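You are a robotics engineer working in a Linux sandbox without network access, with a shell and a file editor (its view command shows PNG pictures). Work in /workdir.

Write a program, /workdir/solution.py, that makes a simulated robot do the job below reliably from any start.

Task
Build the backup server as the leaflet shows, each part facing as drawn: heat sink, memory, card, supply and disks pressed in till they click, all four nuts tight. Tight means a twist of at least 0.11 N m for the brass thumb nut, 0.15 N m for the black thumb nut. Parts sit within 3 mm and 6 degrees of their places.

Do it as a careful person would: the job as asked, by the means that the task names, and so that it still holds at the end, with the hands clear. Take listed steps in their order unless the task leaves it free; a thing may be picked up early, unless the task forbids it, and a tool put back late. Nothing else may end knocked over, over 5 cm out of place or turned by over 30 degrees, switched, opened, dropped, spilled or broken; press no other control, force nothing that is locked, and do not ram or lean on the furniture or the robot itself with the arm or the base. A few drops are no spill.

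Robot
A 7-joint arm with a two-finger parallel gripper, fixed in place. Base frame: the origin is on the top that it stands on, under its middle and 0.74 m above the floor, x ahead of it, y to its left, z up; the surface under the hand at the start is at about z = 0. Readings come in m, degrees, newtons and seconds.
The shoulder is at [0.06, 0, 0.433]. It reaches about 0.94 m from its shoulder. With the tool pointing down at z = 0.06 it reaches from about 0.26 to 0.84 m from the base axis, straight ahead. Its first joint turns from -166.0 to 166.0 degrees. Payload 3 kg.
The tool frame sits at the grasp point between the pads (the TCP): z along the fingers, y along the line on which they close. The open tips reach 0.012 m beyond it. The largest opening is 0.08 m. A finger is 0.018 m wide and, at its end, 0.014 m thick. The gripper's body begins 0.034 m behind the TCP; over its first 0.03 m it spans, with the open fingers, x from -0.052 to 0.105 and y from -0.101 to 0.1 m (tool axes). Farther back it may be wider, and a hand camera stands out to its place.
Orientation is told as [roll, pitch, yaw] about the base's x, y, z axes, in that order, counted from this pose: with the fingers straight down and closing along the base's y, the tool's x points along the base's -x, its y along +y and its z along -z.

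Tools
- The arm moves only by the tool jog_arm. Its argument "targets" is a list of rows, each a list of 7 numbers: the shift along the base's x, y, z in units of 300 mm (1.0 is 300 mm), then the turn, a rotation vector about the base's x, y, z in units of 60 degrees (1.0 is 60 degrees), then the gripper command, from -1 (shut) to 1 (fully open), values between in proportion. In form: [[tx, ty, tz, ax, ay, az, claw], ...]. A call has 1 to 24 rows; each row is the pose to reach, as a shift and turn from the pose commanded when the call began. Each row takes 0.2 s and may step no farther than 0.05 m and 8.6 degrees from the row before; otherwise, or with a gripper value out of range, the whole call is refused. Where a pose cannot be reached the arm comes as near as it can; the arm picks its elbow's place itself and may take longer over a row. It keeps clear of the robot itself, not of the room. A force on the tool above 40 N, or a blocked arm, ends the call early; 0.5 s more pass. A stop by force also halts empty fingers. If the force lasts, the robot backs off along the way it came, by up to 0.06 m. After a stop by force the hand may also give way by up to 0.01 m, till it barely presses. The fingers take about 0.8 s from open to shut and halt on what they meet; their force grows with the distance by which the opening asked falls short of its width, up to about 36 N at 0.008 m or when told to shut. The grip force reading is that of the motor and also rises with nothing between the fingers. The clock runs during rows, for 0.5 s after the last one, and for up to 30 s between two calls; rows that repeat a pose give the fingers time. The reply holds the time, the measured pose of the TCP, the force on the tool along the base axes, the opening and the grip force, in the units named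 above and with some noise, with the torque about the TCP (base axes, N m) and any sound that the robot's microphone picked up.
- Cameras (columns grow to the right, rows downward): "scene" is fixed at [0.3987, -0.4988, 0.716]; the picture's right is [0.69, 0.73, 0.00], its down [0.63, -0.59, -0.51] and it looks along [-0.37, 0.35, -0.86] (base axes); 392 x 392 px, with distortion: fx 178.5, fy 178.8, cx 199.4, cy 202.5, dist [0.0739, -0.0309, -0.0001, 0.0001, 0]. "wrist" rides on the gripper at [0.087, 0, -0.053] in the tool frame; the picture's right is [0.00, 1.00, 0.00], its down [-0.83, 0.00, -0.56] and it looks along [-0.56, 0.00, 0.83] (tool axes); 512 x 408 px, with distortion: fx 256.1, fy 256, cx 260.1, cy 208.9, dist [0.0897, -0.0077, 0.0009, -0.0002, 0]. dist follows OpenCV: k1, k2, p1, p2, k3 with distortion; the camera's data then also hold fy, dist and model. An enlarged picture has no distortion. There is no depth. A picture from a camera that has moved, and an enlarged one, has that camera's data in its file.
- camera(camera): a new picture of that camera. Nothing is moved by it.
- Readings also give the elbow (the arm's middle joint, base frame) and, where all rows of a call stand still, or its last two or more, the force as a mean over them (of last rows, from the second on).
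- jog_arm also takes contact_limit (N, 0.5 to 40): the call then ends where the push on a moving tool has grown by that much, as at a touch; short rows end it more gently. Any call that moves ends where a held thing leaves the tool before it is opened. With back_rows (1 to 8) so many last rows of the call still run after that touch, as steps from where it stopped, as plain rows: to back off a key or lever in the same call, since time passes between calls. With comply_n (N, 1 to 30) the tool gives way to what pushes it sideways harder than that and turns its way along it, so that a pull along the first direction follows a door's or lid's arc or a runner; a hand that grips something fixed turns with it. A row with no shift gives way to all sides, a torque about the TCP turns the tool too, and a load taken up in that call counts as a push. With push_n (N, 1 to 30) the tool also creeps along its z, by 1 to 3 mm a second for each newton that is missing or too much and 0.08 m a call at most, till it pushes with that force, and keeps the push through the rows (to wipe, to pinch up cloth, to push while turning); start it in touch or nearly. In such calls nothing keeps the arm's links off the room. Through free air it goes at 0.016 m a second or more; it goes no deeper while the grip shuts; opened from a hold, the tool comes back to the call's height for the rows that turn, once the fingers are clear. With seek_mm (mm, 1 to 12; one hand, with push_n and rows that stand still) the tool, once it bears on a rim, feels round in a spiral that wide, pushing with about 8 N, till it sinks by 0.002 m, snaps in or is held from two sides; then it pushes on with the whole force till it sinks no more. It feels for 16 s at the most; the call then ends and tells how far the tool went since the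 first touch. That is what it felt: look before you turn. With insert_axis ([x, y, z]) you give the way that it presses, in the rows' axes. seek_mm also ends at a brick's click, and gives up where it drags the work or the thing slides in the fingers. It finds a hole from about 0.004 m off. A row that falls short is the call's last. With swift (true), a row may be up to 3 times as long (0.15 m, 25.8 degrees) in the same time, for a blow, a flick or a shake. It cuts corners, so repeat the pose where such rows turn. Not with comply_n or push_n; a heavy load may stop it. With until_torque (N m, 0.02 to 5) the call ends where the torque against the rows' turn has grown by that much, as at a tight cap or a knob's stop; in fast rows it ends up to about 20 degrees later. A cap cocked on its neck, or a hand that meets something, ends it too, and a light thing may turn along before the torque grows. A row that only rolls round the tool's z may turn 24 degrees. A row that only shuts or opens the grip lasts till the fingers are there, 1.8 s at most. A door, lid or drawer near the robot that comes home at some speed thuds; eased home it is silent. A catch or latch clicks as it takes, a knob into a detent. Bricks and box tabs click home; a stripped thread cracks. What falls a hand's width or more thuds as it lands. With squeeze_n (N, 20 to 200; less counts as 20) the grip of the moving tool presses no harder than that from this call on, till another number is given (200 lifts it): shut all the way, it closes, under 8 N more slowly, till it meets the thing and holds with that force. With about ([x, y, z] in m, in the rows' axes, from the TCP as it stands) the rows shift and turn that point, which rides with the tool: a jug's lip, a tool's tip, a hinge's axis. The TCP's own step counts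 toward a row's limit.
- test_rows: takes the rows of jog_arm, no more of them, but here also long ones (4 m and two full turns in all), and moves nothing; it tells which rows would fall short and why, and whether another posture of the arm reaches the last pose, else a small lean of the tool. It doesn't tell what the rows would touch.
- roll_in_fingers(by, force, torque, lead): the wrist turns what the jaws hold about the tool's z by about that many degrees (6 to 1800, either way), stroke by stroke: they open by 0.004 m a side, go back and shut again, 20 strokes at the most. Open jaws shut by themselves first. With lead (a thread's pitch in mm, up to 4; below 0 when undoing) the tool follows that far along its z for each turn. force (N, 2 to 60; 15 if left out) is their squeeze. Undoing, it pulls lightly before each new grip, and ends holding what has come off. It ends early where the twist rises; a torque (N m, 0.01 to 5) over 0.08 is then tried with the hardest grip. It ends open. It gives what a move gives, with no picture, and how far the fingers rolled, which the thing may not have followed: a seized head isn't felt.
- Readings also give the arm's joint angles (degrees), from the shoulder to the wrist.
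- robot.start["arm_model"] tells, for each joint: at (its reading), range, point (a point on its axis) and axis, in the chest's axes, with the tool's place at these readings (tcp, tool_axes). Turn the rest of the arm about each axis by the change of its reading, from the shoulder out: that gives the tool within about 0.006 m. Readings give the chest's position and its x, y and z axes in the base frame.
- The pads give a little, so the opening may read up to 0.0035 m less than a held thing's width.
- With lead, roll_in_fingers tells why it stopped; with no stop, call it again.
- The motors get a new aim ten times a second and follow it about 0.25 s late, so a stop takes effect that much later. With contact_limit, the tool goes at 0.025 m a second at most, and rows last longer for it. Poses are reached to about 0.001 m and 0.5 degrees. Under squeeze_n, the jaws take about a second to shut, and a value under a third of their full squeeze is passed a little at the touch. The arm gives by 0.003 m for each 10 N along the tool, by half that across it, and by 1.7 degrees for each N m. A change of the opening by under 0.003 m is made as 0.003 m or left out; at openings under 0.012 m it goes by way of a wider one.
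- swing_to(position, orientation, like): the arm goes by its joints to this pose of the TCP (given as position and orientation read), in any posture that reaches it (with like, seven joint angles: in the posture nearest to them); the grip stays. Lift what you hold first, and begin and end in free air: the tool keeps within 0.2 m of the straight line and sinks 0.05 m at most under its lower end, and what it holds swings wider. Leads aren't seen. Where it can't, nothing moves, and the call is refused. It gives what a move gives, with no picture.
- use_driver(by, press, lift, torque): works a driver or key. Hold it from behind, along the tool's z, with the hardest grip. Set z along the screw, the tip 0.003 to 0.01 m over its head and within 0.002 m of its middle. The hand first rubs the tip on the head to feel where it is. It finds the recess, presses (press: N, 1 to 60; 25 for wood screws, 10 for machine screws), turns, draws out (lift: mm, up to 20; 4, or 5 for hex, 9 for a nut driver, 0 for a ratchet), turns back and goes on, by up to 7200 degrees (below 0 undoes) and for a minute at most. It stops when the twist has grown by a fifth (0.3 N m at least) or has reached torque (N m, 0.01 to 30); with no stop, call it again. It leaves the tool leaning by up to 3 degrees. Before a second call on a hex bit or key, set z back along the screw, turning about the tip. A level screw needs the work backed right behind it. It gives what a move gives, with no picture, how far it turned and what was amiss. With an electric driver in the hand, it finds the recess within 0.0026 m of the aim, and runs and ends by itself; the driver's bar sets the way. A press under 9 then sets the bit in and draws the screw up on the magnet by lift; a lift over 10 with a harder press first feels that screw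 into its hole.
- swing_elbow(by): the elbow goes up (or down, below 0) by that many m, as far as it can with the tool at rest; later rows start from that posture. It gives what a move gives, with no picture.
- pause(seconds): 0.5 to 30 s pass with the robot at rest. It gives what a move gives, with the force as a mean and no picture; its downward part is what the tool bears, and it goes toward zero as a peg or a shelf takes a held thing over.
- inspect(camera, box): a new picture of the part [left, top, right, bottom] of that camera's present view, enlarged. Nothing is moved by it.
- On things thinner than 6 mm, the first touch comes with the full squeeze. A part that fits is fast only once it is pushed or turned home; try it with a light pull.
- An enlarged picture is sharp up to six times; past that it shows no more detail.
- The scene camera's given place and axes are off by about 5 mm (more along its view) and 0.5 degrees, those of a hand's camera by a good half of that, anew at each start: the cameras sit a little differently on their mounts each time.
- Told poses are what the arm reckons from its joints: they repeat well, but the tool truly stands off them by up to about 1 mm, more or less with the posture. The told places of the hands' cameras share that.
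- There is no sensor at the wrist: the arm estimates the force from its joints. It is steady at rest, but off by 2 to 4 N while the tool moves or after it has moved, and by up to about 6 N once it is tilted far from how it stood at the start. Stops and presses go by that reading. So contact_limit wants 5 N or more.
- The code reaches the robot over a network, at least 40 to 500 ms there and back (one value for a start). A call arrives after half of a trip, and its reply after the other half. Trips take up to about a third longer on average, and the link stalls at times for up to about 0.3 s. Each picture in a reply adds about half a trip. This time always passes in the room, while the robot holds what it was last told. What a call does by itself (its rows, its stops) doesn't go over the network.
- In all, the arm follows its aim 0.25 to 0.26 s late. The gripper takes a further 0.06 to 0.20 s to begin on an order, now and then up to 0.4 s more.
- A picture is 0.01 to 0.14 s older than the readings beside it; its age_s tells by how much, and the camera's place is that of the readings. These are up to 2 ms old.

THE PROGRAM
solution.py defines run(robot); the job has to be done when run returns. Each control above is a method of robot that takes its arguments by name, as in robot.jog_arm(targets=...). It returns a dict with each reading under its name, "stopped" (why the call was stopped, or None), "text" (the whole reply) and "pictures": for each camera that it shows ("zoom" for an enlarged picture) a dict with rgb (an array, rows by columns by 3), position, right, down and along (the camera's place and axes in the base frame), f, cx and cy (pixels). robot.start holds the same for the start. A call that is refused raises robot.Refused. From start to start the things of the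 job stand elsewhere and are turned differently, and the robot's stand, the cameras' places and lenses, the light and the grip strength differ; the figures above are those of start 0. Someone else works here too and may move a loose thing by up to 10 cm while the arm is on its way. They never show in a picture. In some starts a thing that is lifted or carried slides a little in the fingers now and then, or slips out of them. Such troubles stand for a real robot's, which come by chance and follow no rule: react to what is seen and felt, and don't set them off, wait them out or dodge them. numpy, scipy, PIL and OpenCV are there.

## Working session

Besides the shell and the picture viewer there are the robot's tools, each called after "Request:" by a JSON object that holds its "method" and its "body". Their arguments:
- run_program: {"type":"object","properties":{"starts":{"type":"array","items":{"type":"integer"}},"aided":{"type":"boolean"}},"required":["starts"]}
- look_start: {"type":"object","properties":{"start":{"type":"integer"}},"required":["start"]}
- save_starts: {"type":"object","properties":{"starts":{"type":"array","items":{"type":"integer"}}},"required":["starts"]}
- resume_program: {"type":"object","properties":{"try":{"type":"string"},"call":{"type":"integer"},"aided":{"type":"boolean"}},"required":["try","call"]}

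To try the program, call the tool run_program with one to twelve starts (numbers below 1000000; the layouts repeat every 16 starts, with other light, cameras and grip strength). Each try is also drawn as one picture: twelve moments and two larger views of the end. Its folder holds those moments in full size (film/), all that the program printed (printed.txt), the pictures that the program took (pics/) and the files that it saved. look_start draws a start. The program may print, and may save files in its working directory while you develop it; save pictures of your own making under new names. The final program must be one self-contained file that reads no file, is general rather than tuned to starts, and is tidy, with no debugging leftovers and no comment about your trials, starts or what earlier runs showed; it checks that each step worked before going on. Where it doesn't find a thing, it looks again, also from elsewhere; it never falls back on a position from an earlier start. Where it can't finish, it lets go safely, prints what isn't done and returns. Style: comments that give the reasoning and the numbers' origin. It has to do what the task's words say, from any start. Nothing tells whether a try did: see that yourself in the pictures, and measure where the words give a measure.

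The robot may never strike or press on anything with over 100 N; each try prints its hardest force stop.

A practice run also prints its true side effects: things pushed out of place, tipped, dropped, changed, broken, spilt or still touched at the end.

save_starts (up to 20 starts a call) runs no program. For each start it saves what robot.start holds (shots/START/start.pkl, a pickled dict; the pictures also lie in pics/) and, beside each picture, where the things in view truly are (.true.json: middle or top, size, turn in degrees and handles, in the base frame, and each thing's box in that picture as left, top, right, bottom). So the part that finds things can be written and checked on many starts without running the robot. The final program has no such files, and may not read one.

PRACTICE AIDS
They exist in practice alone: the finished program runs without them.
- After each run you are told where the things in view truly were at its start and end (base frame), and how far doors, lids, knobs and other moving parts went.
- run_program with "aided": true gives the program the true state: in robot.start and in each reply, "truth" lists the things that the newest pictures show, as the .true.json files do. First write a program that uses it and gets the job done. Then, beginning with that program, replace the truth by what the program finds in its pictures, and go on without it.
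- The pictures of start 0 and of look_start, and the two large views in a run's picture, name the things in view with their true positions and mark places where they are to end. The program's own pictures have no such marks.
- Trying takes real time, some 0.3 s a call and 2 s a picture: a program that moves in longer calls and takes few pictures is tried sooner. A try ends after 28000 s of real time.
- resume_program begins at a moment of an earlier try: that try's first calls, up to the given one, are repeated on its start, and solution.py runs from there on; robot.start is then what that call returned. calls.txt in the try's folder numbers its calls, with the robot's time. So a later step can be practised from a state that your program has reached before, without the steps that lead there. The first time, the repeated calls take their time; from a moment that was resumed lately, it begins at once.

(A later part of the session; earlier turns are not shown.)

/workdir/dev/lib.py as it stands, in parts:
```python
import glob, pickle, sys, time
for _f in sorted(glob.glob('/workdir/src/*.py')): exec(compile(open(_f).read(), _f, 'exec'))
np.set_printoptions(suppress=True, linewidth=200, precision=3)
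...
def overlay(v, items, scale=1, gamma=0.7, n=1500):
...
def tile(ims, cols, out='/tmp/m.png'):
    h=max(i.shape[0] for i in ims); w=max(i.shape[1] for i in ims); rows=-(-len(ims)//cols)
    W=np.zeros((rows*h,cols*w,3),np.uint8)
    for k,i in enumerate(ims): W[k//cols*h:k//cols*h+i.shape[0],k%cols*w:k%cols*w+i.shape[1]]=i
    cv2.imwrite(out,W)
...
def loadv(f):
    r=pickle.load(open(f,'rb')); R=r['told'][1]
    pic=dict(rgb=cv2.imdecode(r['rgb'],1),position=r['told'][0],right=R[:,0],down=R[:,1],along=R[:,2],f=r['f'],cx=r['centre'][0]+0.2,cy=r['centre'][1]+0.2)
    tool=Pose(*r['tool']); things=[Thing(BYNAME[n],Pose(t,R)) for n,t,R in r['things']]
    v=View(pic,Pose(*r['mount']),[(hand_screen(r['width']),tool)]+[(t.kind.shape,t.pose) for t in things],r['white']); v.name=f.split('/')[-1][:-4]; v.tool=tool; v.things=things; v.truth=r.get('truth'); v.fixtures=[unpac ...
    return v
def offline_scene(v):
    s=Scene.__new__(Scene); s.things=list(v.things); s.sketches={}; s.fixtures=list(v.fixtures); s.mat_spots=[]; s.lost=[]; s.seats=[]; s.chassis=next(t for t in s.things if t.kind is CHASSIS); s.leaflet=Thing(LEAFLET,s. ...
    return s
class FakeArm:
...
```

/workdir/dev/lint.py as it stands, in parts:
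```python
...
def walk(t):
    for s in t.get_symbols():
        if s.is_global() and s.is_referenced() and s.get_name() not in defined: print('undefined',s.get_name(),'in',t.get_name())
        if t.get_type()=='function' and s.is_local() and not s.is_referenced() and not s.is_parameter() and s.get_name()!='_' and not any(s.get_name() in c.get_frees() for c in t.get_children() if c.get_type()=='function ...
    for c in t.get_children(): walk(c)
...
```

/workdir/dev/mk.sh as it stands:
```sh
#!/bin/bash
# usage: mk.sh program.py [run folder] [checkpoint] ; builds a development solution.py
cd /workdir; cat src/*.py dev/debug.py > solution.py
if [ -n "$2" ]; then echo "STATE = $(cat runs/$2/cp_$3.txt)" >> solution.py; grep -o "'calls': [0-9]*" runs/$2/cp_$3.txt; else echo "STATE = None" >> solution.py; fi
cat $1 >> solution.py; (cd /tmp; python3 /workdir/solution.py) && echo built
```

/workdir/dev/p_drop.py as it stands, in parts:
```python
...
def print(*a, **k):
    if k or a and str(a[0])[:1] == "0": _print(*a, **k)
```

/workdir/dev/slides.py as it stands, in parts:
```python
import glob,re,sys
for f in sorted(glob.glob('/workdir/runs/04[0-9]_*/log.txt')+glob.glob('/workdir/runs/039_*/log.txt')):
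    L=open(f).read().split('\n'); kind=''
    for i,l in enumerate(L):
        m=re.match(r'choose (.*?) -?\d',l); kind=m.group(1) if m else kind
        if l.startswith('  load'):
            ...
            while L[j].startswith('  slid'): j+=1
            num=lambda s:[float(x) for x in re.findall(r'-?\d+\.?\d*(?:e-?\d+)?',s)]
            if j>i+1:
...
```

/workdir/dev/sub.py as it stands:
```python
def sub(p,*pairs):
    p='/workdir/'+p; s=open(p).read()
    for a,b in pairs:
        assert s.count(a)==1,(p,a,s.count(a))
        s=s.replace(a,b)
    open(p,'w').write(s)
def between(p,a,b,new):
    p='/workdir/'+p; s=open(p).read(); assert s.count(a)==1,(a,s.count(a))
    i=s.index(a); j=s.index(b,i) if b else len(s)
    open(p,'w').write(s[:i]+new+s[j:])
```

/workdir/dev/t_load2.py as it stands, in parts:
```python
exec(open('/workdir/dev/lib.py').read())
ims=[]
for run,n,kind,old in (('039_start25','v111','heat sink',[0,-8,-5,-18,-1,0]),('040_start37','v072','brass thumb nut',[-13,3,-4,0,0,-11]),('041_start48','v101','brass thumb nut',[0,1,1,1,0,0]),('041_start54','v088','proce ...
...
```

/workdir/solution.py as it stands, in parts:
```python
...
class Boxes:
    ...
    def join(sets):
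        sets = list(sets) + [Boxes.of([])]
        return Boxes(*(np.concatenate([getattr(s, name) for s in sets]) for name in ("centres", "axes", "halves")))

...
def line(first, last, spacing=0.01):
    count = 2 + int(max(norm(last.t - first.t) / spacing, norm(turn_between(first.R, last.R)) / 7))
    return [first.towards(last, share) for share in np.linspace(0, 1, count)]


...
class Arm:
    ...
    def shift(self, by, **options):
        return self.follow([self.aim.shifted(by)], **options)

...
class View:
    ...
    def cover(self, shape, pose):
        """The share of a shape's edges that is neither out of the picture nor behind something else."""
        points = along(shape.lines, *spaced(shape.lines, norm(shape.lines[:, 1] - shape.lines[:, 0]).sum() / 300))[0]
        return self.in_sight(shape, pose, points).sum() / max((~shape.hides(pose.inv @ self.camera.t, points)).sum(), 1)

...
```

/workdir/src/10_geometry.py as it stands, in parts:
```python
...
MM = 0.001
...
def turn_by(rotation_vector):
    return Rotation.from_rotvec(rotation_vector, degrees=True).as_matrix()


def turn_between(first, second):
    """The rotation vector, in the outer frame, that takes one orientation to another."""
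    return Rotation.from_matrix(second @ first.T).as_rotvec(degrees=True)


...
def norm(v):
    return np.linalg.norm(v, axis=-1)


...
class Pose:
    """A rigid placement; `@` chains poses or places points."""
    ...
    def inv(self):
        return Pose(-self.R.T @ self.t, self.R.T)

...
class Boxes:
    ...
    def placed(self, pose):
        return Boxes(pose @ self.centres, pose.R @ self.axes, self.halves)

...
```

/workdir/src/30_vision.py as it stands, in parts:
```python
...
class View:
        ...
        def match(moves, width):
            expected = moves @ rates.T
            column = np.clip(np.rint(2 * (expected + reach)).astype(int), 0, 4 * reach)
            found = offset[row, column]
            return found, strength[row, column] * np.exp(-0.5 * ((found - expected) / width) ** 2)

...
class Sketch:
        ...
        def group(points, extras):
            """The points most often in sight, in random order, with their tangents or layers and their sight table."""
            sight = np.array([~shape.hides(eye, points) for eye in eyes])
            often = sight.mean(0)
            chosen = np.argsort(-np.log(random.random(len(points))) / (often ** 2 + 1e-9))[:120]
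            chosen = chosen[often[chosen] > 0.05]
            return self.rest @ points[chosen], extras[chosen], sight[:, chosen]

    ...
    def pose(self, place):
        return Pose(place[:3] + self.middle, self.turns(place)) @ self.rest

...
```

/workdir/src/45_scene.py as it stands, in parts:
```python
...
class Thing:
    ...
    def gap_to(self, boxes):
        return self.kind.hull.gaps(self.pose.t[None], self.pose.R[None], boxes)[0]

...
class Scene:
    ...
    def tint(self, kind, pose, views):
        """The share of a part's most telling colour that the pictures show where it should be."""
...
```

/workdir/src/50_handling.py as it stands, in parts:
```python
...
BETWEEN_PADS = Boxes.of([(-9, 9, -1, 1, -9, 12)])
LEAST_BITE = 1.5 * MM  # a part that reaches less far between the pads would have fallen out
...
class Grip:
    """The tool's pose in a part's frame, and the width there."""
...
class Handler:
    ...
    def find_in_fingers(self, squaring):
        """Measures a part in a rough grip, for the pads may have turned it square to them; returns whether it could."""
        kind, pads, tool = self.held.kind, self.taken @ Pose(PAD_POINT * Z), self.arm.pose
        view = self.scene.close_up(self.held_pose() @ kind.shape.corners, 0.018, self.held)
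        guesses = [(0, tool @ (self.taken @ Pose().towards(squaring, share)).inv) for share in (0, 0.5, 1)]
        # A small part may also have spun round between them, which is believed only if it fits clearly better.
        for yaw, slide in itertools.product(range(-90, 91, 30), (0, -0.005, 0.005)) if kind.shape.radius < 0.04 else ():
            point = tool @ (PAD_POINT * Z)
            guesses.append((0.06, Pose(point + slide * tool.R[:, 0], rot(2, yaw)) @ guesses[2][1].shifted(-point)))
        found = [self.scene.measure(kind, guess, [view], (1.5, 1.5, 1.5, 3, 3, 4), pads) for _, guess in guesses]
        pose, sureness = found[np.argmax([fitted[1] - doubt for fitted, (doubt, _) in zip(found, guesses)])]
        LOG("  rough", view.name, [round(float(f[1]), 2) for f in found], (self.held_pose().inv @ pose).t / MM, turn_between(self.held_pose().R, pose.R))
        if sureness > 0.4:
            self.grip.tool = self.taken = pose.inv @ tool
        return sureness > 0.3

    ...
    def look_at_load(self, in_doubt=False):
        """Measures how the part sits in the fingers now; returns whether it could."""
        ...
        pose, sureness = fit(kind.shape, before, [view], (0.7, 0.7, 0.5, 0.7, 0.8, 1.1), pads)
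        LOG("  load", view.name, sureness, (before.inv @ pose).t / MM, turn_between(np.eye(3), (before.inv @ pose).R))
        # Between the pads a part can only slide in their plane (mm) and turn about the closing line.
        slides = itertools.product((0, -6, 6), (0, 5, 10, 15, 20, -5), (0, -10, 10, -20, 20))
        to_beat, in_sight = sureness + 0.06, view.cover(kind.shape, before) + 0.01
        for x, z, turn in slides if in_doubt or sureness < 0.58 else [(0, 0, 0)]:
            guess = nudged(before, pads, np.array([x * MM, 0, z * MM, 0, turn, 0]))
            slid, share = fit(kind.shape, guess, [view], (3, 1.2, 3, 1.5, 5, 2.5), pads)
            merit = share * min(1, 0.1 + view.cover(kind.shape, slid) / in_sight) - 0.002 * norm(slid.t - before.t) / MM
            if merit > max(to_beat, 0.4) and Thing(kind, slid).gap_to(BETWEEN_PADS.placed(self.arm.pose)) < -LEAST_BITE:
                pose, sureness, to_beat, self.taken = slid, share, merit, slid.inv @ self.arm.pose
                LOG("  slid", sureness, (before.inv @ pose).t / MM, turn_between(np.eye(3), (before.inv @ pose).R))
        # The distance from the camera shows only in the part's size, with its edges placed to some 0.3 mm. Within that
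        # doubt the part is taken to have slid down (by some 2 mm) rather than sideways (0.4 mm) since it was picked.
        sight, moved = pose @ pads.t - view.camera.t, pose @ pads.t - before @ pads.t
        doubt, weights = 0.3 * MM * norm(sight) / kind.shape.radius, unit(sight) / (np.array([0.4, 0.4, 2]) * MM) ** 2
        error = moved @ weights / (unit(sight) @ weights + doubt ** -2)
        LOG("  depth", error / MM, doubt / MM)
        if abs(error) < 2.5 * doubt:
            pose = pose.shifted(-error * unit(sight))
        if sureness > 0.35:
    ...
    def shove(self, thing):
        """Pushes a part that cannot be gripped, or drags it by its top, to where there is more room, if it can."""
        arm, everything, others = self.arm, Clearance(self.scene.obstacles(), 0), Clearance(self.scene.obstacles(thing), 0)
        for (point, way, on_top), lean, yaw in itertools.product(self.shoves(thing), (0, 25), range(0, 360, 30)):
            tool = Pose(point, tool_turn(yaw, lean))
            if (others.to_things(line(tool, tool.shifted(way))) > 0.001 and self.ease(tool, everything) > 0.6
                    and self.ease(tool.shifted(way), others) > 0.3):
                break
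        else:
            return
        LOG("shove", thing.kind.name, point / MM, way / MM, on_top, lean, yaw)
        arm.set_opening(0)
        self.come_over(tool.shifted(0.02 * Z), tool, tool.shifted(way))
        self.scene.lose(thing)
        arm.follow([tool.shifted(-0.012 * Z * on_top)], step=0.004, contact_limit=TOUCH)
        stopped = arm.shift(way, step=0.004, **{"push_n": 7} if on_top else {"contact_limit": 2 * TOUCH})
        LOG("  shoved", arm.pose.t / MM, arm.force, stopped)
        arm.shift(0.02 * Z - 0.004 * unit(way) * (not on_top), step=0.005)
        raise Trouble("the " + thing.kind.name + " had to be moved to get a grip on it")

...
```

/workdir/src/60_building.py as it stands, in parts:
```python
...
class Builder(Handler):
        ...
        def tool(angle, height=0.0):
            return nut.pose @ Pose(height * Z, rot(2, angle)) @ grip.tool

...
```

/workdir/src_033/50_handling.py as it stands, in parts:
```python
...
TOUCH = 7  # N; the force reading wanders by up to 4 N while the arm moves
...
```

```bash
cd /workdir && export OPENBLAS_NUM_THREADS=1 && cat > dev/t_load.py <<'EOF'
exec(open('/workdir/dev/lib.py').read())
import re
LOG=lambda *a:None
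num=lambda s:[float(x) for x in re.findall(r'-?\d+\.?\d*(?:e-?\d+)?',s)]
cases=[]
for f in sorted(glob.glob('/workdir/runs/04[0-9]_*/log.txt')+glob.glob('/workdir/runs/039_*/log.txt')):
    L=open(f).read().split('\n'); kind=''
    for i,l in enumerate(L):
        m=re.match(r'choose (.*?) -?\d',l); kind=m.group(1) if m else kind
        if l.startswith('  load'):
            j=i+1
            while L[j].startswith('  slid'): j+=1
            a=num(L[j-1]) if j>i+1 else num(l)[1:]
            if float(l.split()[2])<0.6 or j>i+1:
                nxt=next((x for x in L[j:] if x.startswith(('  lowered','TROUBLE','  felt'))),'')
                cases.append((f.split('/')[-2],l.split()[1],kind,float(l.split()[2]),a,nxt.strip()[:42]))
print(len(cases))
for run,n,kind,s0,a,nxt in cases[int(sys.argv[1])::2]:
    try: v=loadv(f'/workdir/runs/{run}/{n}.pkl')
    except FileNotFoundError: continue
    s=offline_scene(v); s.arm=FakeArm(); b=Handler.__new__(Handler); b.scene,b.arm=s,s.arm; s.arm.pose=v.tool; s.arm.width=v.width; s.arm.has_lost_load=False
    t=min(s.things[1:],key=lambda t:norm(t.middle-v.tool.t)+(t.kind.name!=kind)); v.screens=[x for x in v.screens if x[1] is not t.pose]; p0=t.pose
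    b.held=t; b.taken=t0=t.pose.inv@v.tool; b.grip=Grip(b.taken,v.width); s.close_up=lambda *a:v; ok=b.look_at_load()
    d=p0.inv@(v.tool@b.taken.inv if b.taken is not t0 else t.pose); new=np.r_[d.t/MM,turn_between(np.eye(3),d.R)]
    print(run.replace('_start','/'),n,kind[:6],s0,a[0],np.round(a[1:]).astype(int),'->',ok,np.round(new).astype(int),nxt,'DIFF' if abs(new-a[1:]).max()>2.5 or ok!=(a[0]>0.35) else '',flush=True)
EOF
(timeout 550 python3 dev/t_load.py 0 > /tmp/l0.txt 2>&1 &) ; timeout 550 python3 dev/t_load.py 1 > /tmp/l1.txt 2>&1; sleep 15; head -1 /tmp/l0.txt; cat /tmp/l0.txt /tmp/l1.txt | wc -l; cat /tmp/l0.txt /tmp/l1.txt | grep DIFF | sort
```

```text
137
139
039/18 v298 blue d 0.25 0.25 [ 0  0  0 -1  0  1] -> True [ 0  0  0 -1  0  1] lowered [-0.1   0.77  0.16] [-0.4  0.4  4. DIFF
039/19 v130 orange 0.27 0.27 [ 1 -1  2  0  0  0] -> True [1 0 2 0 0 0] lowered [-0.38  0.37 -2.02] [-0.8  0.   4. DIFF
039/23 v357 blue d 0.25 0.25 [ 1  1  1  1 -1 -1] -> True [ 1  1  1  1 -1 -1] lowered [ 0.47 -0.3  20.44] [ 3.5  1.7 -2. DIFF
039/25 v111 heat s 0.58 0.74 [  0  -8  -5 -18  -1   0] -> True [ 0 -1  1  1  0  3] TROUBLE 1532 the heat sink has slid in the DIFF
040/37 v072 brass  0.22 0.55 [-13   3  -4   0   0 -11] -> True [-3  0 -5  0 -1  8] lowered [ 0.36 -0.   -4.06] [-0.2 -0.1  1. DIFF
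040/41 v083 proces 0.47 0.7 [ -1  -1  -8   0 -25   0] -> True [0 1 1 0 0 0] TROUBLE 722 the processor has slid in the  DIFF
040/41 v087 proces 0.5 0.78 [ 1 -1 -9  0 26  0] -> True [0 1 0 0 1 0] TROUBLE 792 the processor has slid in the  DIFF
041/48 v101 brass  0.53 0.53 [0 1 1 1 0 0] -> True [-5  0  1 -1 14  0] lowered [-0.28  0.37  0.65] [-1.  -0.4  0. DIFF
041/54 v088 proces 0.29 0.52 [  0  -6 -22  -2  -1   0] -> False [0 0 0 0 0 0] lowered [ 0.41 -0.21 -1.13] [1.6 0.5 1.7] DIFF
042/71 v237 proces 0.57 0.67 [  2   0  -5   0 -21   1] -> True [0 0 1 0 0 0] TROUBLE 997 the processor has slid in the  DIFF
042/71 v239 proces 0.48 0.66 [ -8   0 -15   0  -7   0] -> True [ 0  0  6 -1 21  1] lowered [-0.19  0.07 -3.52] [ 0.7 -1.5  1. DIFF
042/73 v097 proces 0.46 0.74 [ -1   1 -10   0 -28   0] -> True [ 0  0  0  0 -1  0] TROUBLE 752 the processor has slid in the  DIFF
042/73 v101 proces 0.53 0.69 [  0   1  -9   0 -27   0] -> True [ 0  0  0  0 -1  0] TROUBLE 814 the processor has slid in the  DIFF
042/73 v105 proces 0.45 0.7 [ -1   1  -9   1 -27  -1] -> True [ 0 -1  0  0 -1  0] TROUBLE 908 the processor has slid in the  DIFF
042/74 v138 memory 0.3 0.3 [0 1 1 1 0 0] -> True [0 1 1 1 0 0] TROUBLE 841 the memory module is not seen  DIFF
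042/74 v139 memory 0.27 0.27 [0 1 2 1 0 0] -> True [0 1 2 1 0 0] TROUBLE 849 the memory module is not seen  DIFF
```

```bash
cd /workdir && export OPENBLAS_NUM_THREADS=1 && cat > dev/t_load2.py <<'EOF'
exec(open('/workdir/dev/lib.py').read())
ims=[]
for run,n,kind,old in (('039_start25','v111','heat sink',[0,-8,-5,-18,-1,0]),('040_start37','v072','brass thumb nut',[-13,3,-4,0,0,-11]),('041_start48','v101','brass thumb nut',[0,1,1,1,0,0]),('041_start54','v088','processor',[0,-6,-22,-2,-1,0]),('042_start71','v239','processor',[-8,0,-15,0,-7,0])):
    v=loadv(f'/workdir/runs/{run}/{n}.pkl'); print(run,n)
    s=offline_scene(v); s.arm=FakeArm(); b=Handler.__new__(Handler); b.scene,b.arm=s,s.arm; s.arm.pose=v.tool; s.arm.width=v.width; s.arm.has_lost_load=False
    t=min(s.things[1:],key=lambda t:norm(t.middle-v.tool.t)+(t.kind.name!=kind)); v.screens=[x for x in v.screens if x[1] is not t.pose]; p0=t.pose
    b.held=t; b.taken=t0=t.pose.inv@v.tool; b.grip=Grip(b.taken,v.width); s.close_up=lambda *a:v; ok=b.look_at_load()
    po=p0@Pose(np.array(old[:3])*MM,turn_by(np.array(old[3:],float)))
    print('bites',[-Thing(t.kind,p).gap_to(BETWEEN_PADS.placed(v.tool))/MM for p in (p0,po,t.pose)],'tint',[s.tint(t.kind,p,[v]) for p in (p0,po,t.pose)])
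    ims+=[overlay(v,[(t.kind.shape,p)],0.8,n=400) for p in (p0,po,t.pose)]
tile(ims,3)
EOF
python3 dev/t_load2.py
```

```text
039_start25 v111
  load v111 0.60 [0.1   0.494 1.068] [ 1.01  -1.048  0.281]
  slid 0.68 [-0.282 -1.497  1.281] [ 1.04  -0.02   2.971]
  depth -1.57 0.81
bites [np.float64(16.51229729988233), np.float64(12.152265797512717), np.float64(17.591969292584142)] tint [np.float64(0.9077277970011535), np.float64(0.6375816993464053), np.float64(0.7351740696278511)]
040_start37 v072
  load v072 0.25 [ 0.16  -0.467  1.294] [1.278 0.708 0.165]
  slid 0.85 [-2.51   0.196 -5.326] [ -1.306  -1.058 -10.204]
  slid 0.84 [-2.73   0.342 -5.207] [-0.325 -1.212  8.064]
  depth 3.62 1.95
bites [np.float64(1.6468764584779312), np.float64(-1.4105281279033521), np.float64(5.497747605464121)] tint [np.float64(0.7179271708683473), np.float64(0.7677816224529027), np.float64(0.7874009178139341)]
041_start48 v101
  load v101 0.49 [-0.331  0.103  0.848] [-0.636  0.46  -0.362]
  slid 0.56 [-5.251  0.085  0.934] [-0.816 13.652  0.142]
  depth 1.32 1.82
bites [np.float64(9.545161604805026), np.float64(8.91056602139033), np.float64(9.317965280464076)] tint [np.float64(0.9335823218176159), np.float64(0.9345160286336757), np.float64(0.9232764073371283)]
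041_start54 v088
  load v088 0.25 [-0.714  0.695  0.609] [ 1.356 -0.664 -0.229]
  depth 0.54 1.26
bites [np.float64(4.144749241903835), np.float64(-17.735913887883893), np.float64(4.144749241903833)] tint [np.float64(0.9712632594021215), np.float64(0.5093539054966248), np.float64(0.9712632594021215)]
042_start71 v239
  load v239 0.48 [-0.24   0.095 -0.238] [-0.119  0.004 -0.322]
  slid 0.56 [ 0.147 -0.029  5.77 ] [-0.52  20.672  1.268]
  depth -4.71 1.27
bites [np.float64(1.3450562034824771), np.float64(-11.666930459498234), np.float64(4.601096765554541)] tint [np.float64(0.9677917068466731), np.float64(0.8881067180970749), np.float64(0.9710382513661202)]
```

View /tmp/m.png

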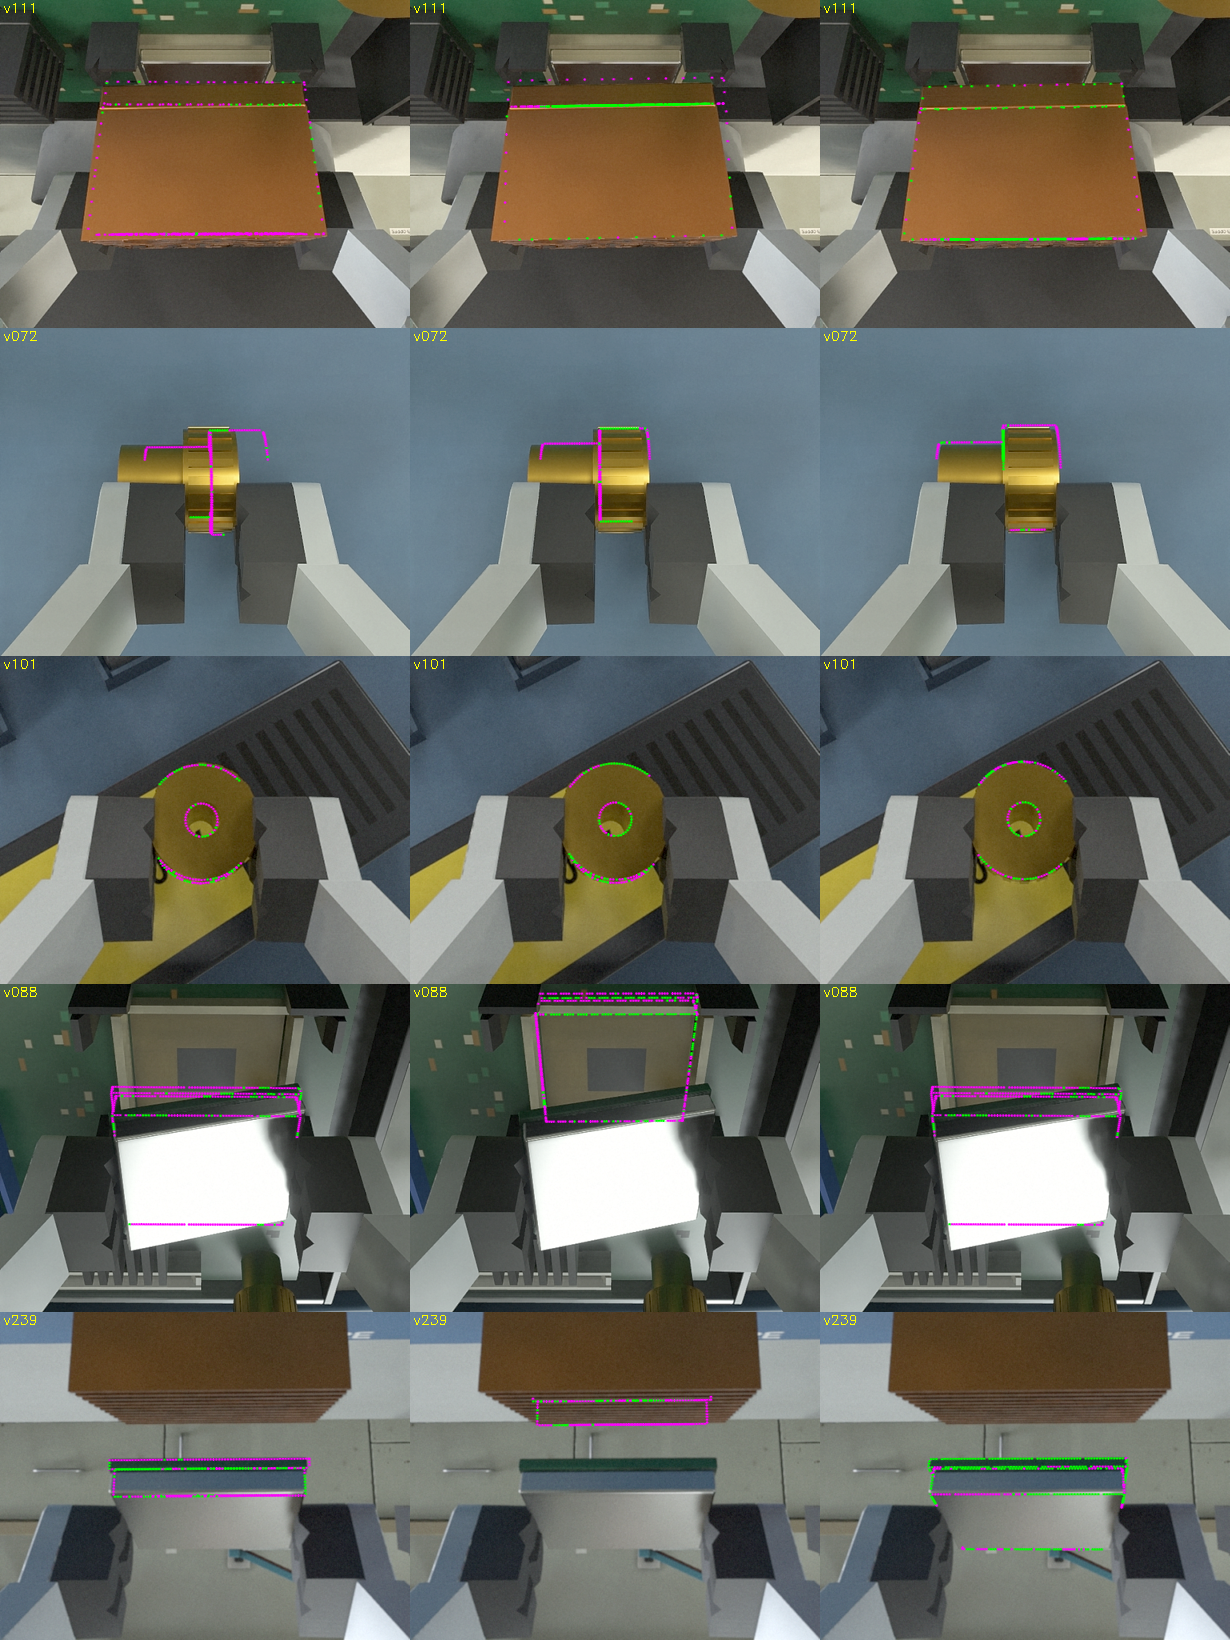

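```bash
cd /workdir && cat > dev/tidy.py <<'EOF'
"""Builds the final solution.py from src/: the same code, less the LOG statements."""
import ast, glob, re
text = "".join(open(f).read().rstrip("\n") + "\n\n\n" for f in sorted(glob.glob("/workdir/src/*.py")))
drop = set()
for node in ast.walk(ast.parse(text)):
    if isinstance(node, ast.Expr) and isinstance(node.value, ast.Call) and getattr(node.value.func, "id", "") == "LOG":
        drop |= set(range(node.lineno, node.end_lineno + 1))
text = "\n".join(line.rstrip() for i, line in enumerate(text.split("\n"), 1) if i not in drop).rstrip("\n") + "\n"
text = re.sub(r"\n{4,}", "\n\n\n", text)
compile(text, "solution.py", "exec")
assert "LOG" not in text and "_calls" not in text and "view.name" not in text
open("/workdir/solution.py", "w").write(text)
print(text.count("\n"), "lines;", sum(len(line) > 120 for line in text.split("\n")), "too long")
EOF
python3 - <<'EOF'
exec(open('/workdir/dev/sub.py').read())
sub('src/50_handling.py',
("""            merit = share * min(1, 0.1 + view.cover(kind.shape, slid) / in_sight) - 0.002 * norm(slid.t - before.t) / MM
            if merit > max(to_beat, 0.4) and Thing(kind, slid).gap_to(BETWEEN_PADS.placed(self.arm.pose)) < -LEAST_BITE:
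""","""            merit = share * min(1, 0.1 + view.cover(kind.shape, slid) / in_sight)
            merit -= 0.002 * norm(slid.t - before.t) / MM + 0.001 * norm(turn_between(before.R, slid.R))
            bite = -Thing(kind, slid).gap_to(BETWEEN_PADS.placed(self.arm.pose))
            if merit > max(to_beat, 0.4) and bite > LEAST_BITE:
"""),
("""        stopped = arm.shift(way, step=0.004, **{"push_n": 7} if on_top else {"contact_limit": 2 * TOUCH})
        LOG("  shoved", arm.pose.t / MM, arm.force, stopped)
""","""        arm.shift(way, step=0.004, **{"push_n": 7} if on_top else {"contact_limit": 2 * TOUCH})
        LOG("  shoved", arm.pose.t / MM, arm.force, arm.reply["stopped"])
"""))
EOF
python3 dev/tidy.py; python3 dev/lint.py solution.py; cp solution.py /tmp/before_wrap.py; grep -n '.\{121,\}' src/*.py | grep -v 'LOG(' | sed 's/^src.//'
```

```text
2657 lines; 64 too long
unused name in genexpr
unused half in fingers
unused steps in fingers
unused bearings in routes
unused radii in routes
unused bulge in routes
unused level in routes
unused lean in routes
unused i in genexpr
unused spread in outline
unused plain in clues
unused hue in clues
unused saturation in clues
unused brightness in clues
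unused i in genexpr
unused half in quarters
unused ahead in go_look
unused tilt in go_look
unused is_seated in has_room
unused skewing in rough_grips
unused pads in find_in_fingers
unused view in find_in_fingers
unused taken in vacant
unused others in bench_spots
unused onward in stopovers
unused turn in shed
unused behind in shoves
unused kinds in find_part
unused side in stroke_room
once Y
10_geometry.py:124:            centre + np.array(list(itertools.product(*(np.linspace(-h, h, 2 + int(2 * h / spacing)) for h in half)))) @ axes.T
20_arm.py:103:    balls = np.concatenate([fifth @ FOREARM_BALLS[:, :3].T, sixth @ WRIST_BALLS[:, :3].T], 2) + (wrist - SHOULDER)[..., None]
20_arm.py:169:        shifts = np.arange(0, 0.23, 0.01)[:, None, None, None] * Z + headings[:, None] * np.arange(0, 0.12, 0.01)[:, None]
20_arm.py:184:        for reach, turn, lift in itertools.product((0.1, 0.06, 0.03), (0, 35, -35, 70, -70), (0.04, 0, 0.08, 0.13, -0.03)):
20_arm.py:298:        self.pose = Pose(reply["position"], Rotation.from_euler("xyz", reply["orientation"], degrees=True).as_matrix() @ DOWN)
20_arm.py:315:                 float(2 * opening / FULL_OPENING - 1)] for p, opening in zip(poses, openings or itertools.repeat(self.opening))]
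20_arm.py:380:                reply = self.note(self.robot.swing_to(position=tcp.tolist(), orientation=orientation.tolist(), like=end.tolist()))
20_arm.py:393:        """Whether the present posture, carried on through these poses, keeps the links off things and off each other."""
20_arm.py:419:                lift = next((lift for lift in (0.04, 0.025, 0.01) if self.can_follow([self.aim.shifted((lift + 0.012) * Z)])), 0)
30_vision.py:106:           "graphite": (ANY_HUE, (0, 0.3), (0, 0.72)), "dark": (ANY_HUE, (0, 0.2), (0, 0.45)), "grey": (ANY_HUE, (0, 0.17), (0.15, 1.2)),
30_vision.py:107:           "steel": (ANY_HUE, (0, 0.2), (0.2, 9)), "pale": (ANY_HUE, (0, 0.18), (0.65, 9)), "tin": (ANY_HUE, (0, 0.24), (0.4, 9)),
30_vision.py:267:            planes, others = unit(np.cross(rays[:, 0], rays[:, 1]))[:, None], unit(np.cross(other_rays[:, 0], other_rays[:, 1]))[None]
30_vision.py:327:        balance = np.concatenate([(n @ np.linalg.inv(n.T @ n / len(n) + 0.1 * np.eye(2)) * n).sum(1) for _, _, n, _ in samples])
40_parts.py:114:BRASS_NUT = Kind("brass thumb nut", "brass", nut_shape(19, 12.8, 12.1, 5.5, "brass"), [span(MIDDLE, 17.5, 17.5, 12, 22), span(MIDDLE, 12.8, 12.8, 0, 12)], 0, 2)
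40_parts.py:118:                                    + [block(46, about(4.04 * (i - 5.5), 1.75), (5.5, 32), "copper") for i in range(12)]),
40_parts.py:129:FAN = Kind("fan", "grey", Shape([block(15.1, 50, (0, 50.1), "grey"), block(16, 51, (0, 9))], [ring((x, 0, 25.1), 45.8, 0) for x in (-7.5, 7.5)]),
40_parts.py:131:DISKS = {colour: Kind(colour + " disk", colour, disk_shape(colour), [span(MIDDLE, 70, 12, 0, 100), (3, 33, -5, 5, 100, 120)],
40_parts.py:133:BAR = Kind("clamp bar", "yellow", Shape([block(16, 202.2, (0, 9.6), "yellow")], [ring((0, y, 9.6), 7.7) for y in (-90, 90)]),
40_parts.py:135:BLACK_NUT = Kind("black thumb nut", "graphite", nut_shape(24, 14, 8.1, 6.6, "graphite"), [span(MIDDLE, 22, 22, 8, 18), span(MIDDLE, 14, 14, 0, 8)], 0, 2)
40_parts.py:150:LEAFLET_FRAMES = [frame(420, (0, 297), 0), frame(402, (8, 94), 0), frame(402, (95, 182), 0), frame((-122, -41), (8, 182), 0)]
40_parts.py:151:LEAFLET = Kind("leaflet", "pale", Shape([block(420, (4, 5), (0, 1))], [LEAFLET_SLOPE @ f for f in LEAFLET_FRAMES]), [], 360)
40_parts.py:152:LEAFLET.hull = Boxes.join([Boxes.of([(-212, 212, 0, 299, -150, 0)]).placed(LEAFLET_SLOPE), Boxes.of([(-212, 212, 3, 160, 0, 8)])])
45_scene.py:9:UNKNOWN_ROOM = Boxes.join([ANY_PART] + [Boxes.of([(500, 1000, -200, 200, 0, 270)]).placed(at(0, 0, 0, a)) for a in (-70, -35, 0, 35)])
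45_scene.py:14:SEEN, SURE, CERTAIN = 0.45, 0.58, 0.68  # a part at its true pose shows 0.55 to 0.95 of its edges, a false match seldom 0.5
45_scene.py:75:        return Boxes.join([TABLE, self.leaflet.hull] + [t.hull for t in self.things + self.fixtures if t not in without])
45_scene.py:81:        return [(hand, self.arm.pose), (plate, Pose())] + sheet + [(t.kind.shape, t.pose) for t in self.things + self.fixtures]
45_scene.py:92:        return [self.shoot([*(corner * half), *((corner + 1) * half)]) for corner in np.array([[0, 0], [1, 0], [0, 1], [1, 1]])]
45_scene.py:101:        low, high = (np.clip(pick(pixels + side * margin / depth * self.lens["f"], 0) + (self.lens["cx"], self.lens["cy"]), 0, size)
45_scene.py:112:        Returns whether it got there. The way of looking differs by 22 degrees or more from `unlike`, if that is given."""
45_scene.py:123:        turns = [tool_turn(ahead + turn, tilt - slant) for slant in slants for turn in (0, 35, -35, 70, -70, 110, -110, 180)]
45_scene.py:150:        views = [v for v in views if v.shows(v.project(guess @ kind.shape.middle), -0.5 * kind.shape.radius * v.f / 0.3)] or views
45_scene.py:238:        """A function that gives, for a grid step, the spots to try around a point; only a fallen part lies on others."""
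45_scene.py:251:                  if other is not thing and not (is_seated and other.kind in (CHASSIS, BOARD))]  # their hulls have no holes
45_scene.py:261:        is_borne = len(touching) and cv2.pointPolygonTest(cv2.convexHull(touching), tuple(thing.middle[:2]), True) > -0.004
45_scene.py:277:            shifts = np.arange(0.008, max(0.3 * length, 0.02), 0.01) if length > 0.028 and abs(pose.R[2] @ axis) < 0.7 else ()
45_scene.py:279:                other, sureness = self.measure(kind, pose @ Pose(side * shift * axis), views, np.r_[0.5 + 3 * axis, [0.5] * 3])
45_scene.py:296:                pose, sureness = self.measure(kind, flat.pose.shifted(sight * (level - flat.lowest) / sight[2]), views, spread)
45_scene.py:353:                    if sureness > 0.5 and sureness * promise > 0.36 and self.has_room(thing) and thing.lowest < STAND + 0.006:
45_scene.py:412:        views = self.look_from_two_sides(hunch.middle, 0.22, lambda: [self.close_up(hunch.pose @ kind.shape.corners, 0.018)])
45_scene.py:415:        for pose in [pose for _, pose in self.candidates(kind, views, hunch.middle, 0.018, True)[:2]] + [hunch.pose] if views else ():
45_scene.py:418:            sureness = self.examine(thing, views) * np.mean([view.cover(kind.shape, thing.pose) for view in views]) ** 0.2
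45_scene.py:422:            found.append((sureness * self.likelihood(thing) * (0.93 ** thing.attempts if sureness < CERTAIN else 1), thing))
50_handling.py:25:ROUGH_DEPTHS = np.array([17, 14, 12, 10, 8.5, 7, 6, 5, 4, 3, 2]) * MM  # below the part's top; the deepest clear one counts
50_handling.py:72:        skews = [0 * Z] + [angle * Z for angle in (15, -15, 30, -30) if not is_round] + [-roll * X] * (3 < abs(roll) < 25)
50_handling.py:75:            variants = [(random.triangular(-1, 0, 1, 3) * [28, 0, 38], random.uniform(-60, 68), random.uniform(-0.45, 0.45))
50_handling.py:124:        self.intent, self.failures = None, []  # the tool's pose that is being worked at, and those that did not work out
50_handling.py:136:        if tool.R[2, 2] > -0.35 or clearance.to_things([tool]) < 0.001 or HAND.gaps(*stack([tool]), MAT_LEVEL)[0] < 0.002:
50_handling.py:184:                    there = ease(goal @ grip.tool, grip.opening(RELEASE), entry + 0.03) if merit + 4 - cost > best else -1
50_handling.py:192:            if (holds_up(None, grip, here, PLAY, here @ BACK) and holds_up(thing, grip, here, PLAY, here.shifted(0.02 * Z))
50_handling.py:259:        if arm.shift(tool.t - arm.pose.t - to_ground, step=0.004, contact_limit=TOUCH) and norm(tool.t - arm.pose.t) > 0.003:
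50_handling.py:396:        poses = [pose for other in self.scene.fixtures if other.kind is holder for pose in alike(thing.kind, other.pose)]
50_handling.py:417:        """Sets of poses to lay a part down in, on the bench or on something tall: righted if possible, else as it lies."""
50_handling.py:429:        turns = sorted(turns, key=lambda turn: quarter_turns(kind, turn)) + [lying] * bool(not thin or abs(lying[2, 2]) < 0.5)
50_handling.py:436:        obstacles, holders, places = self.scene.obstacles(thing), self.holder_places(thing), list(self.resting_places(thing))
50_handling.py:439:            return any(self.ease(pose @ grip.tool, Clearance(obstacles, grip.opening(play)), rise) > 1.3 for pose in poses)
50_handling.py:443:                  and any(suits(grip, poses, RELEASE, 0.03 + depth) for poses, depth in ((goals, entry), holders) if poses)]
50_handling.py:466:        """Lowers the load till it touches, on the bench if it can, and lets go. How it then lies has to be seen anew."""
50_handling.py:477:        """Ways to move a part with the shut fingers, most useful first: the tool's point, its way and if it is on top."""
50_handling.py:498:        arm, everything, others = self.arm, Clearance(self.scene.obstacles(), 0), Clearance(self.scene.obstacles(thing), 0)
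60_building.py:28:            + [Step(CARD, BOARD, CARD_SLOT, BOARD_TOP, 7, 7, True), Step(SUPPLY, CHASSIS, SUPPLY_PLACE, FLOOR, 14, 2, True)]
60_building.py:51:        near, far = (fit(base.kind.shape, base.pose, [view], (shift, shift, 0.7, 0.2, 0.2, shift / 3), Pose(step.seat.t))
60_building.py:118:                                                                   thing.attempts // 2, not thing.views, thing.pose.tilt > 45))
60_building.py:149:            if sureness > 0.4 and abs((thing.pose.inv @ pose).t).max() < ((1.4, 2.1)[again] if step.kind is PROCESSOR else 2.6) * MM:
60_building.py:182:                if clearance.joint_room(tools) > 3 and self.is_reached(tools, tool @ BACK, self.travelling(None, None, clearance.opening)):
```

```bash
cd /workdir && sed -n 100,110p src/30_vision.py; sed -n 253,295p src/30_vision.py; sed -n 108,160p src/40_parts.py | head -5; grep -n '\bY\b' src/*.py
```

```text
# Hue (degrees), saturation and brightness of each material, as seen against the table's own grey in varied light.
ANY_HUE, DIRECTIONS = (-180, 180), 8
COLOURS = {"brass": ((34, 50), (0.4, 1), (0.3, 9)), "yellow": ((44, 54), (0.4, 1), (0.5, 9)),
           "orange": ((14, 27), (0.55, 1), (0.4, 9)), "copper": ((12, 30), (0.5, 1), (0.15, 9)),
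           "red": ((-14, 5), (0.35, 1), (0.2, 9)), "green": ((130, 180), (0.25, 1), (0.1, 1)),
           "blue": ((219, 232), (0.5, 1), (0.35, 9)), "black": (ANY_HUE, (0, 0.3), (0, 0.5)),
           "graphite": (ANY_HUE, (0, 0.3), (0, 0.72)), "dark": (ANY_HUE, (0, 0.2), (0, 0.45)), "grey": (ANY_HUE, (0, 0.17), (0.15, 1.2)),
           "steel": (ANY_HUE, (0, 0.2), (0.2, 9)), "pale": (ANY_HUE, (0, 0.18), (0.65, 9)), "tin": (ANY_HUE, (0, 0.24), (0.4, 9)),
           "mat": ((203, 219), (0.25, 0.65), (0.3, 1.3)), "ground": (ANY_HUE, (0, 0.15), (0.5, 9))}
LAYERS = {colour: DIRECTIONS + i for i, colour in enumerate(COLOURS)}

        column = np.arange(len(offsets))
        left = np.maximum.accumulate(np.where(peak, column, -999), 1)
        right = np.minimum.accumulate(np.where(peak, column, 999)[:, ::-1], 1)[:, ::-1]
        nearest = np.clip(np.where(column - left <= right - column, left, right), 0, column[-1])
        return (np.take_along_axis(np.where(peak, exact, 999), nearest, 1),
                np.take_along_axis(self.strength(slope) * peak, nearest, 1))


def edges_in_space(views):
    """The ends of straight edges, wherever pictures from two places may show the same one. The longest come first."""
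    found, lengths = [np.zeros((0, 2, 3))], [np.zeros(0)]
    for (eye, rays), (other_eye, other_rays) in itertools.combinations([(v.camera.t, v.segments()) for v in views], 2):
        if norm(other_eye - eye) > 0.03:
            # Each segment spans a plane with its camera. Two planes meet in a line, on which the rays mark the ends.
            planes, others = unit(np.cross(rays[:, 0], rays[:, 1]))[:, None], unit(np.cross(other_rays[:, 0], other_rays[:, 1]))[None]
            ends = np.concatenate([start + r * ((n @ (stop - start))[..., None] / (r * n[:, :, None]).sum(3))[..., None]
                                   for start, stop, r, n in ((eye, other_eye, rays[:, None], others),
                                                             (other_eye, eye, other_rays[None], planes))], 2)
            marks = ((ends - ends[:, :, :1]) * unit(ends[:, :, 1:2] - ends[:, :, :1])).sum(3)
            shared = marks[..., 1::2].min(2) - marks[..., ::2].max(2)
            good = ((shared > np.maximum(0.4 * np.ptp(marks, axis=2), 0.01)) & (norm(np.cross(planes, others)) > 0.07)
                    & (abs(ends[..., 2] - 0.07) < 0.075).all(2))
            found.append(np.take_along_axis(ends[good], np.argsort(marks[good])[:, [0, 3], None], 1))
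            lengths.append(shared[good])
    return np.concatenate(found)[np.argsort(-np.concatenate(lengths))]


def boxes_on(edges, half):
    """Middles and axes for all ways in which a box can have an edge on one of these, with a corner at either end."""
    edges = np.concatenate([edges, edges[:, ::-1]])
    way = edges[:, 1] - edges[:, 0]
    level = unit(np.cross(Z, way) + 1e-9)
    frames = np.stack([unit(way), level, np.cross(unit(way), level)], 2)[:, None] @ rot(0, np.arange(0, 360, 8))
    middles, turns = [], []
    for corner, axis in itertools.product(Shape.CORNERS, range(3)):
        own = -corner[axis] * np.eye(3)[[axis, axis - 2, axis - 1]] * [[1], [1], [-corner[axis]]]
        fitting = (0.3 * 2 * half[axis] < norm(way)) & (norm(way) < 2 * half[axis] + 0.006)
        turns.append((frames[fitting] @ own).reshape(-1, 3, 3))
        middles.append(np.repeat(edges[fitting, 0], frames.shape[1], 0) - turns[-1] @ (corner * half))
    return np.concatenate(middles), np.concatenate(turns)


def nudged(pose, pivot, change):
               + [span(p, 11, 11, 0, SHOULDER_OF_POST) for p in POSTS] + [span(p, 6, 6, 0, POST_TOP) for p in POSTS]
               + [span(np.add(BOARD_PLACE, h), 5, 5, 0, STUD_TOP) for h in HOLES], 360)
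BOARD = Kind("mainboard", "green", board_shape(),
             [span(MIDDLE, 130, 125, 0, BOARD_TOP), span(CHIPSET, 22, 22, 0, 23), span(CARD_SLOT, 10.5, 51, 0, 10),
              span(SOCKET, 41, 41, 0, BOARD_TOP)] + [span(p, 75, 10.5, 0, 10) for p in MEMORY_SLOTS]
src/10_geometry.py:13:X, Y, Z = np.eye(3)
```

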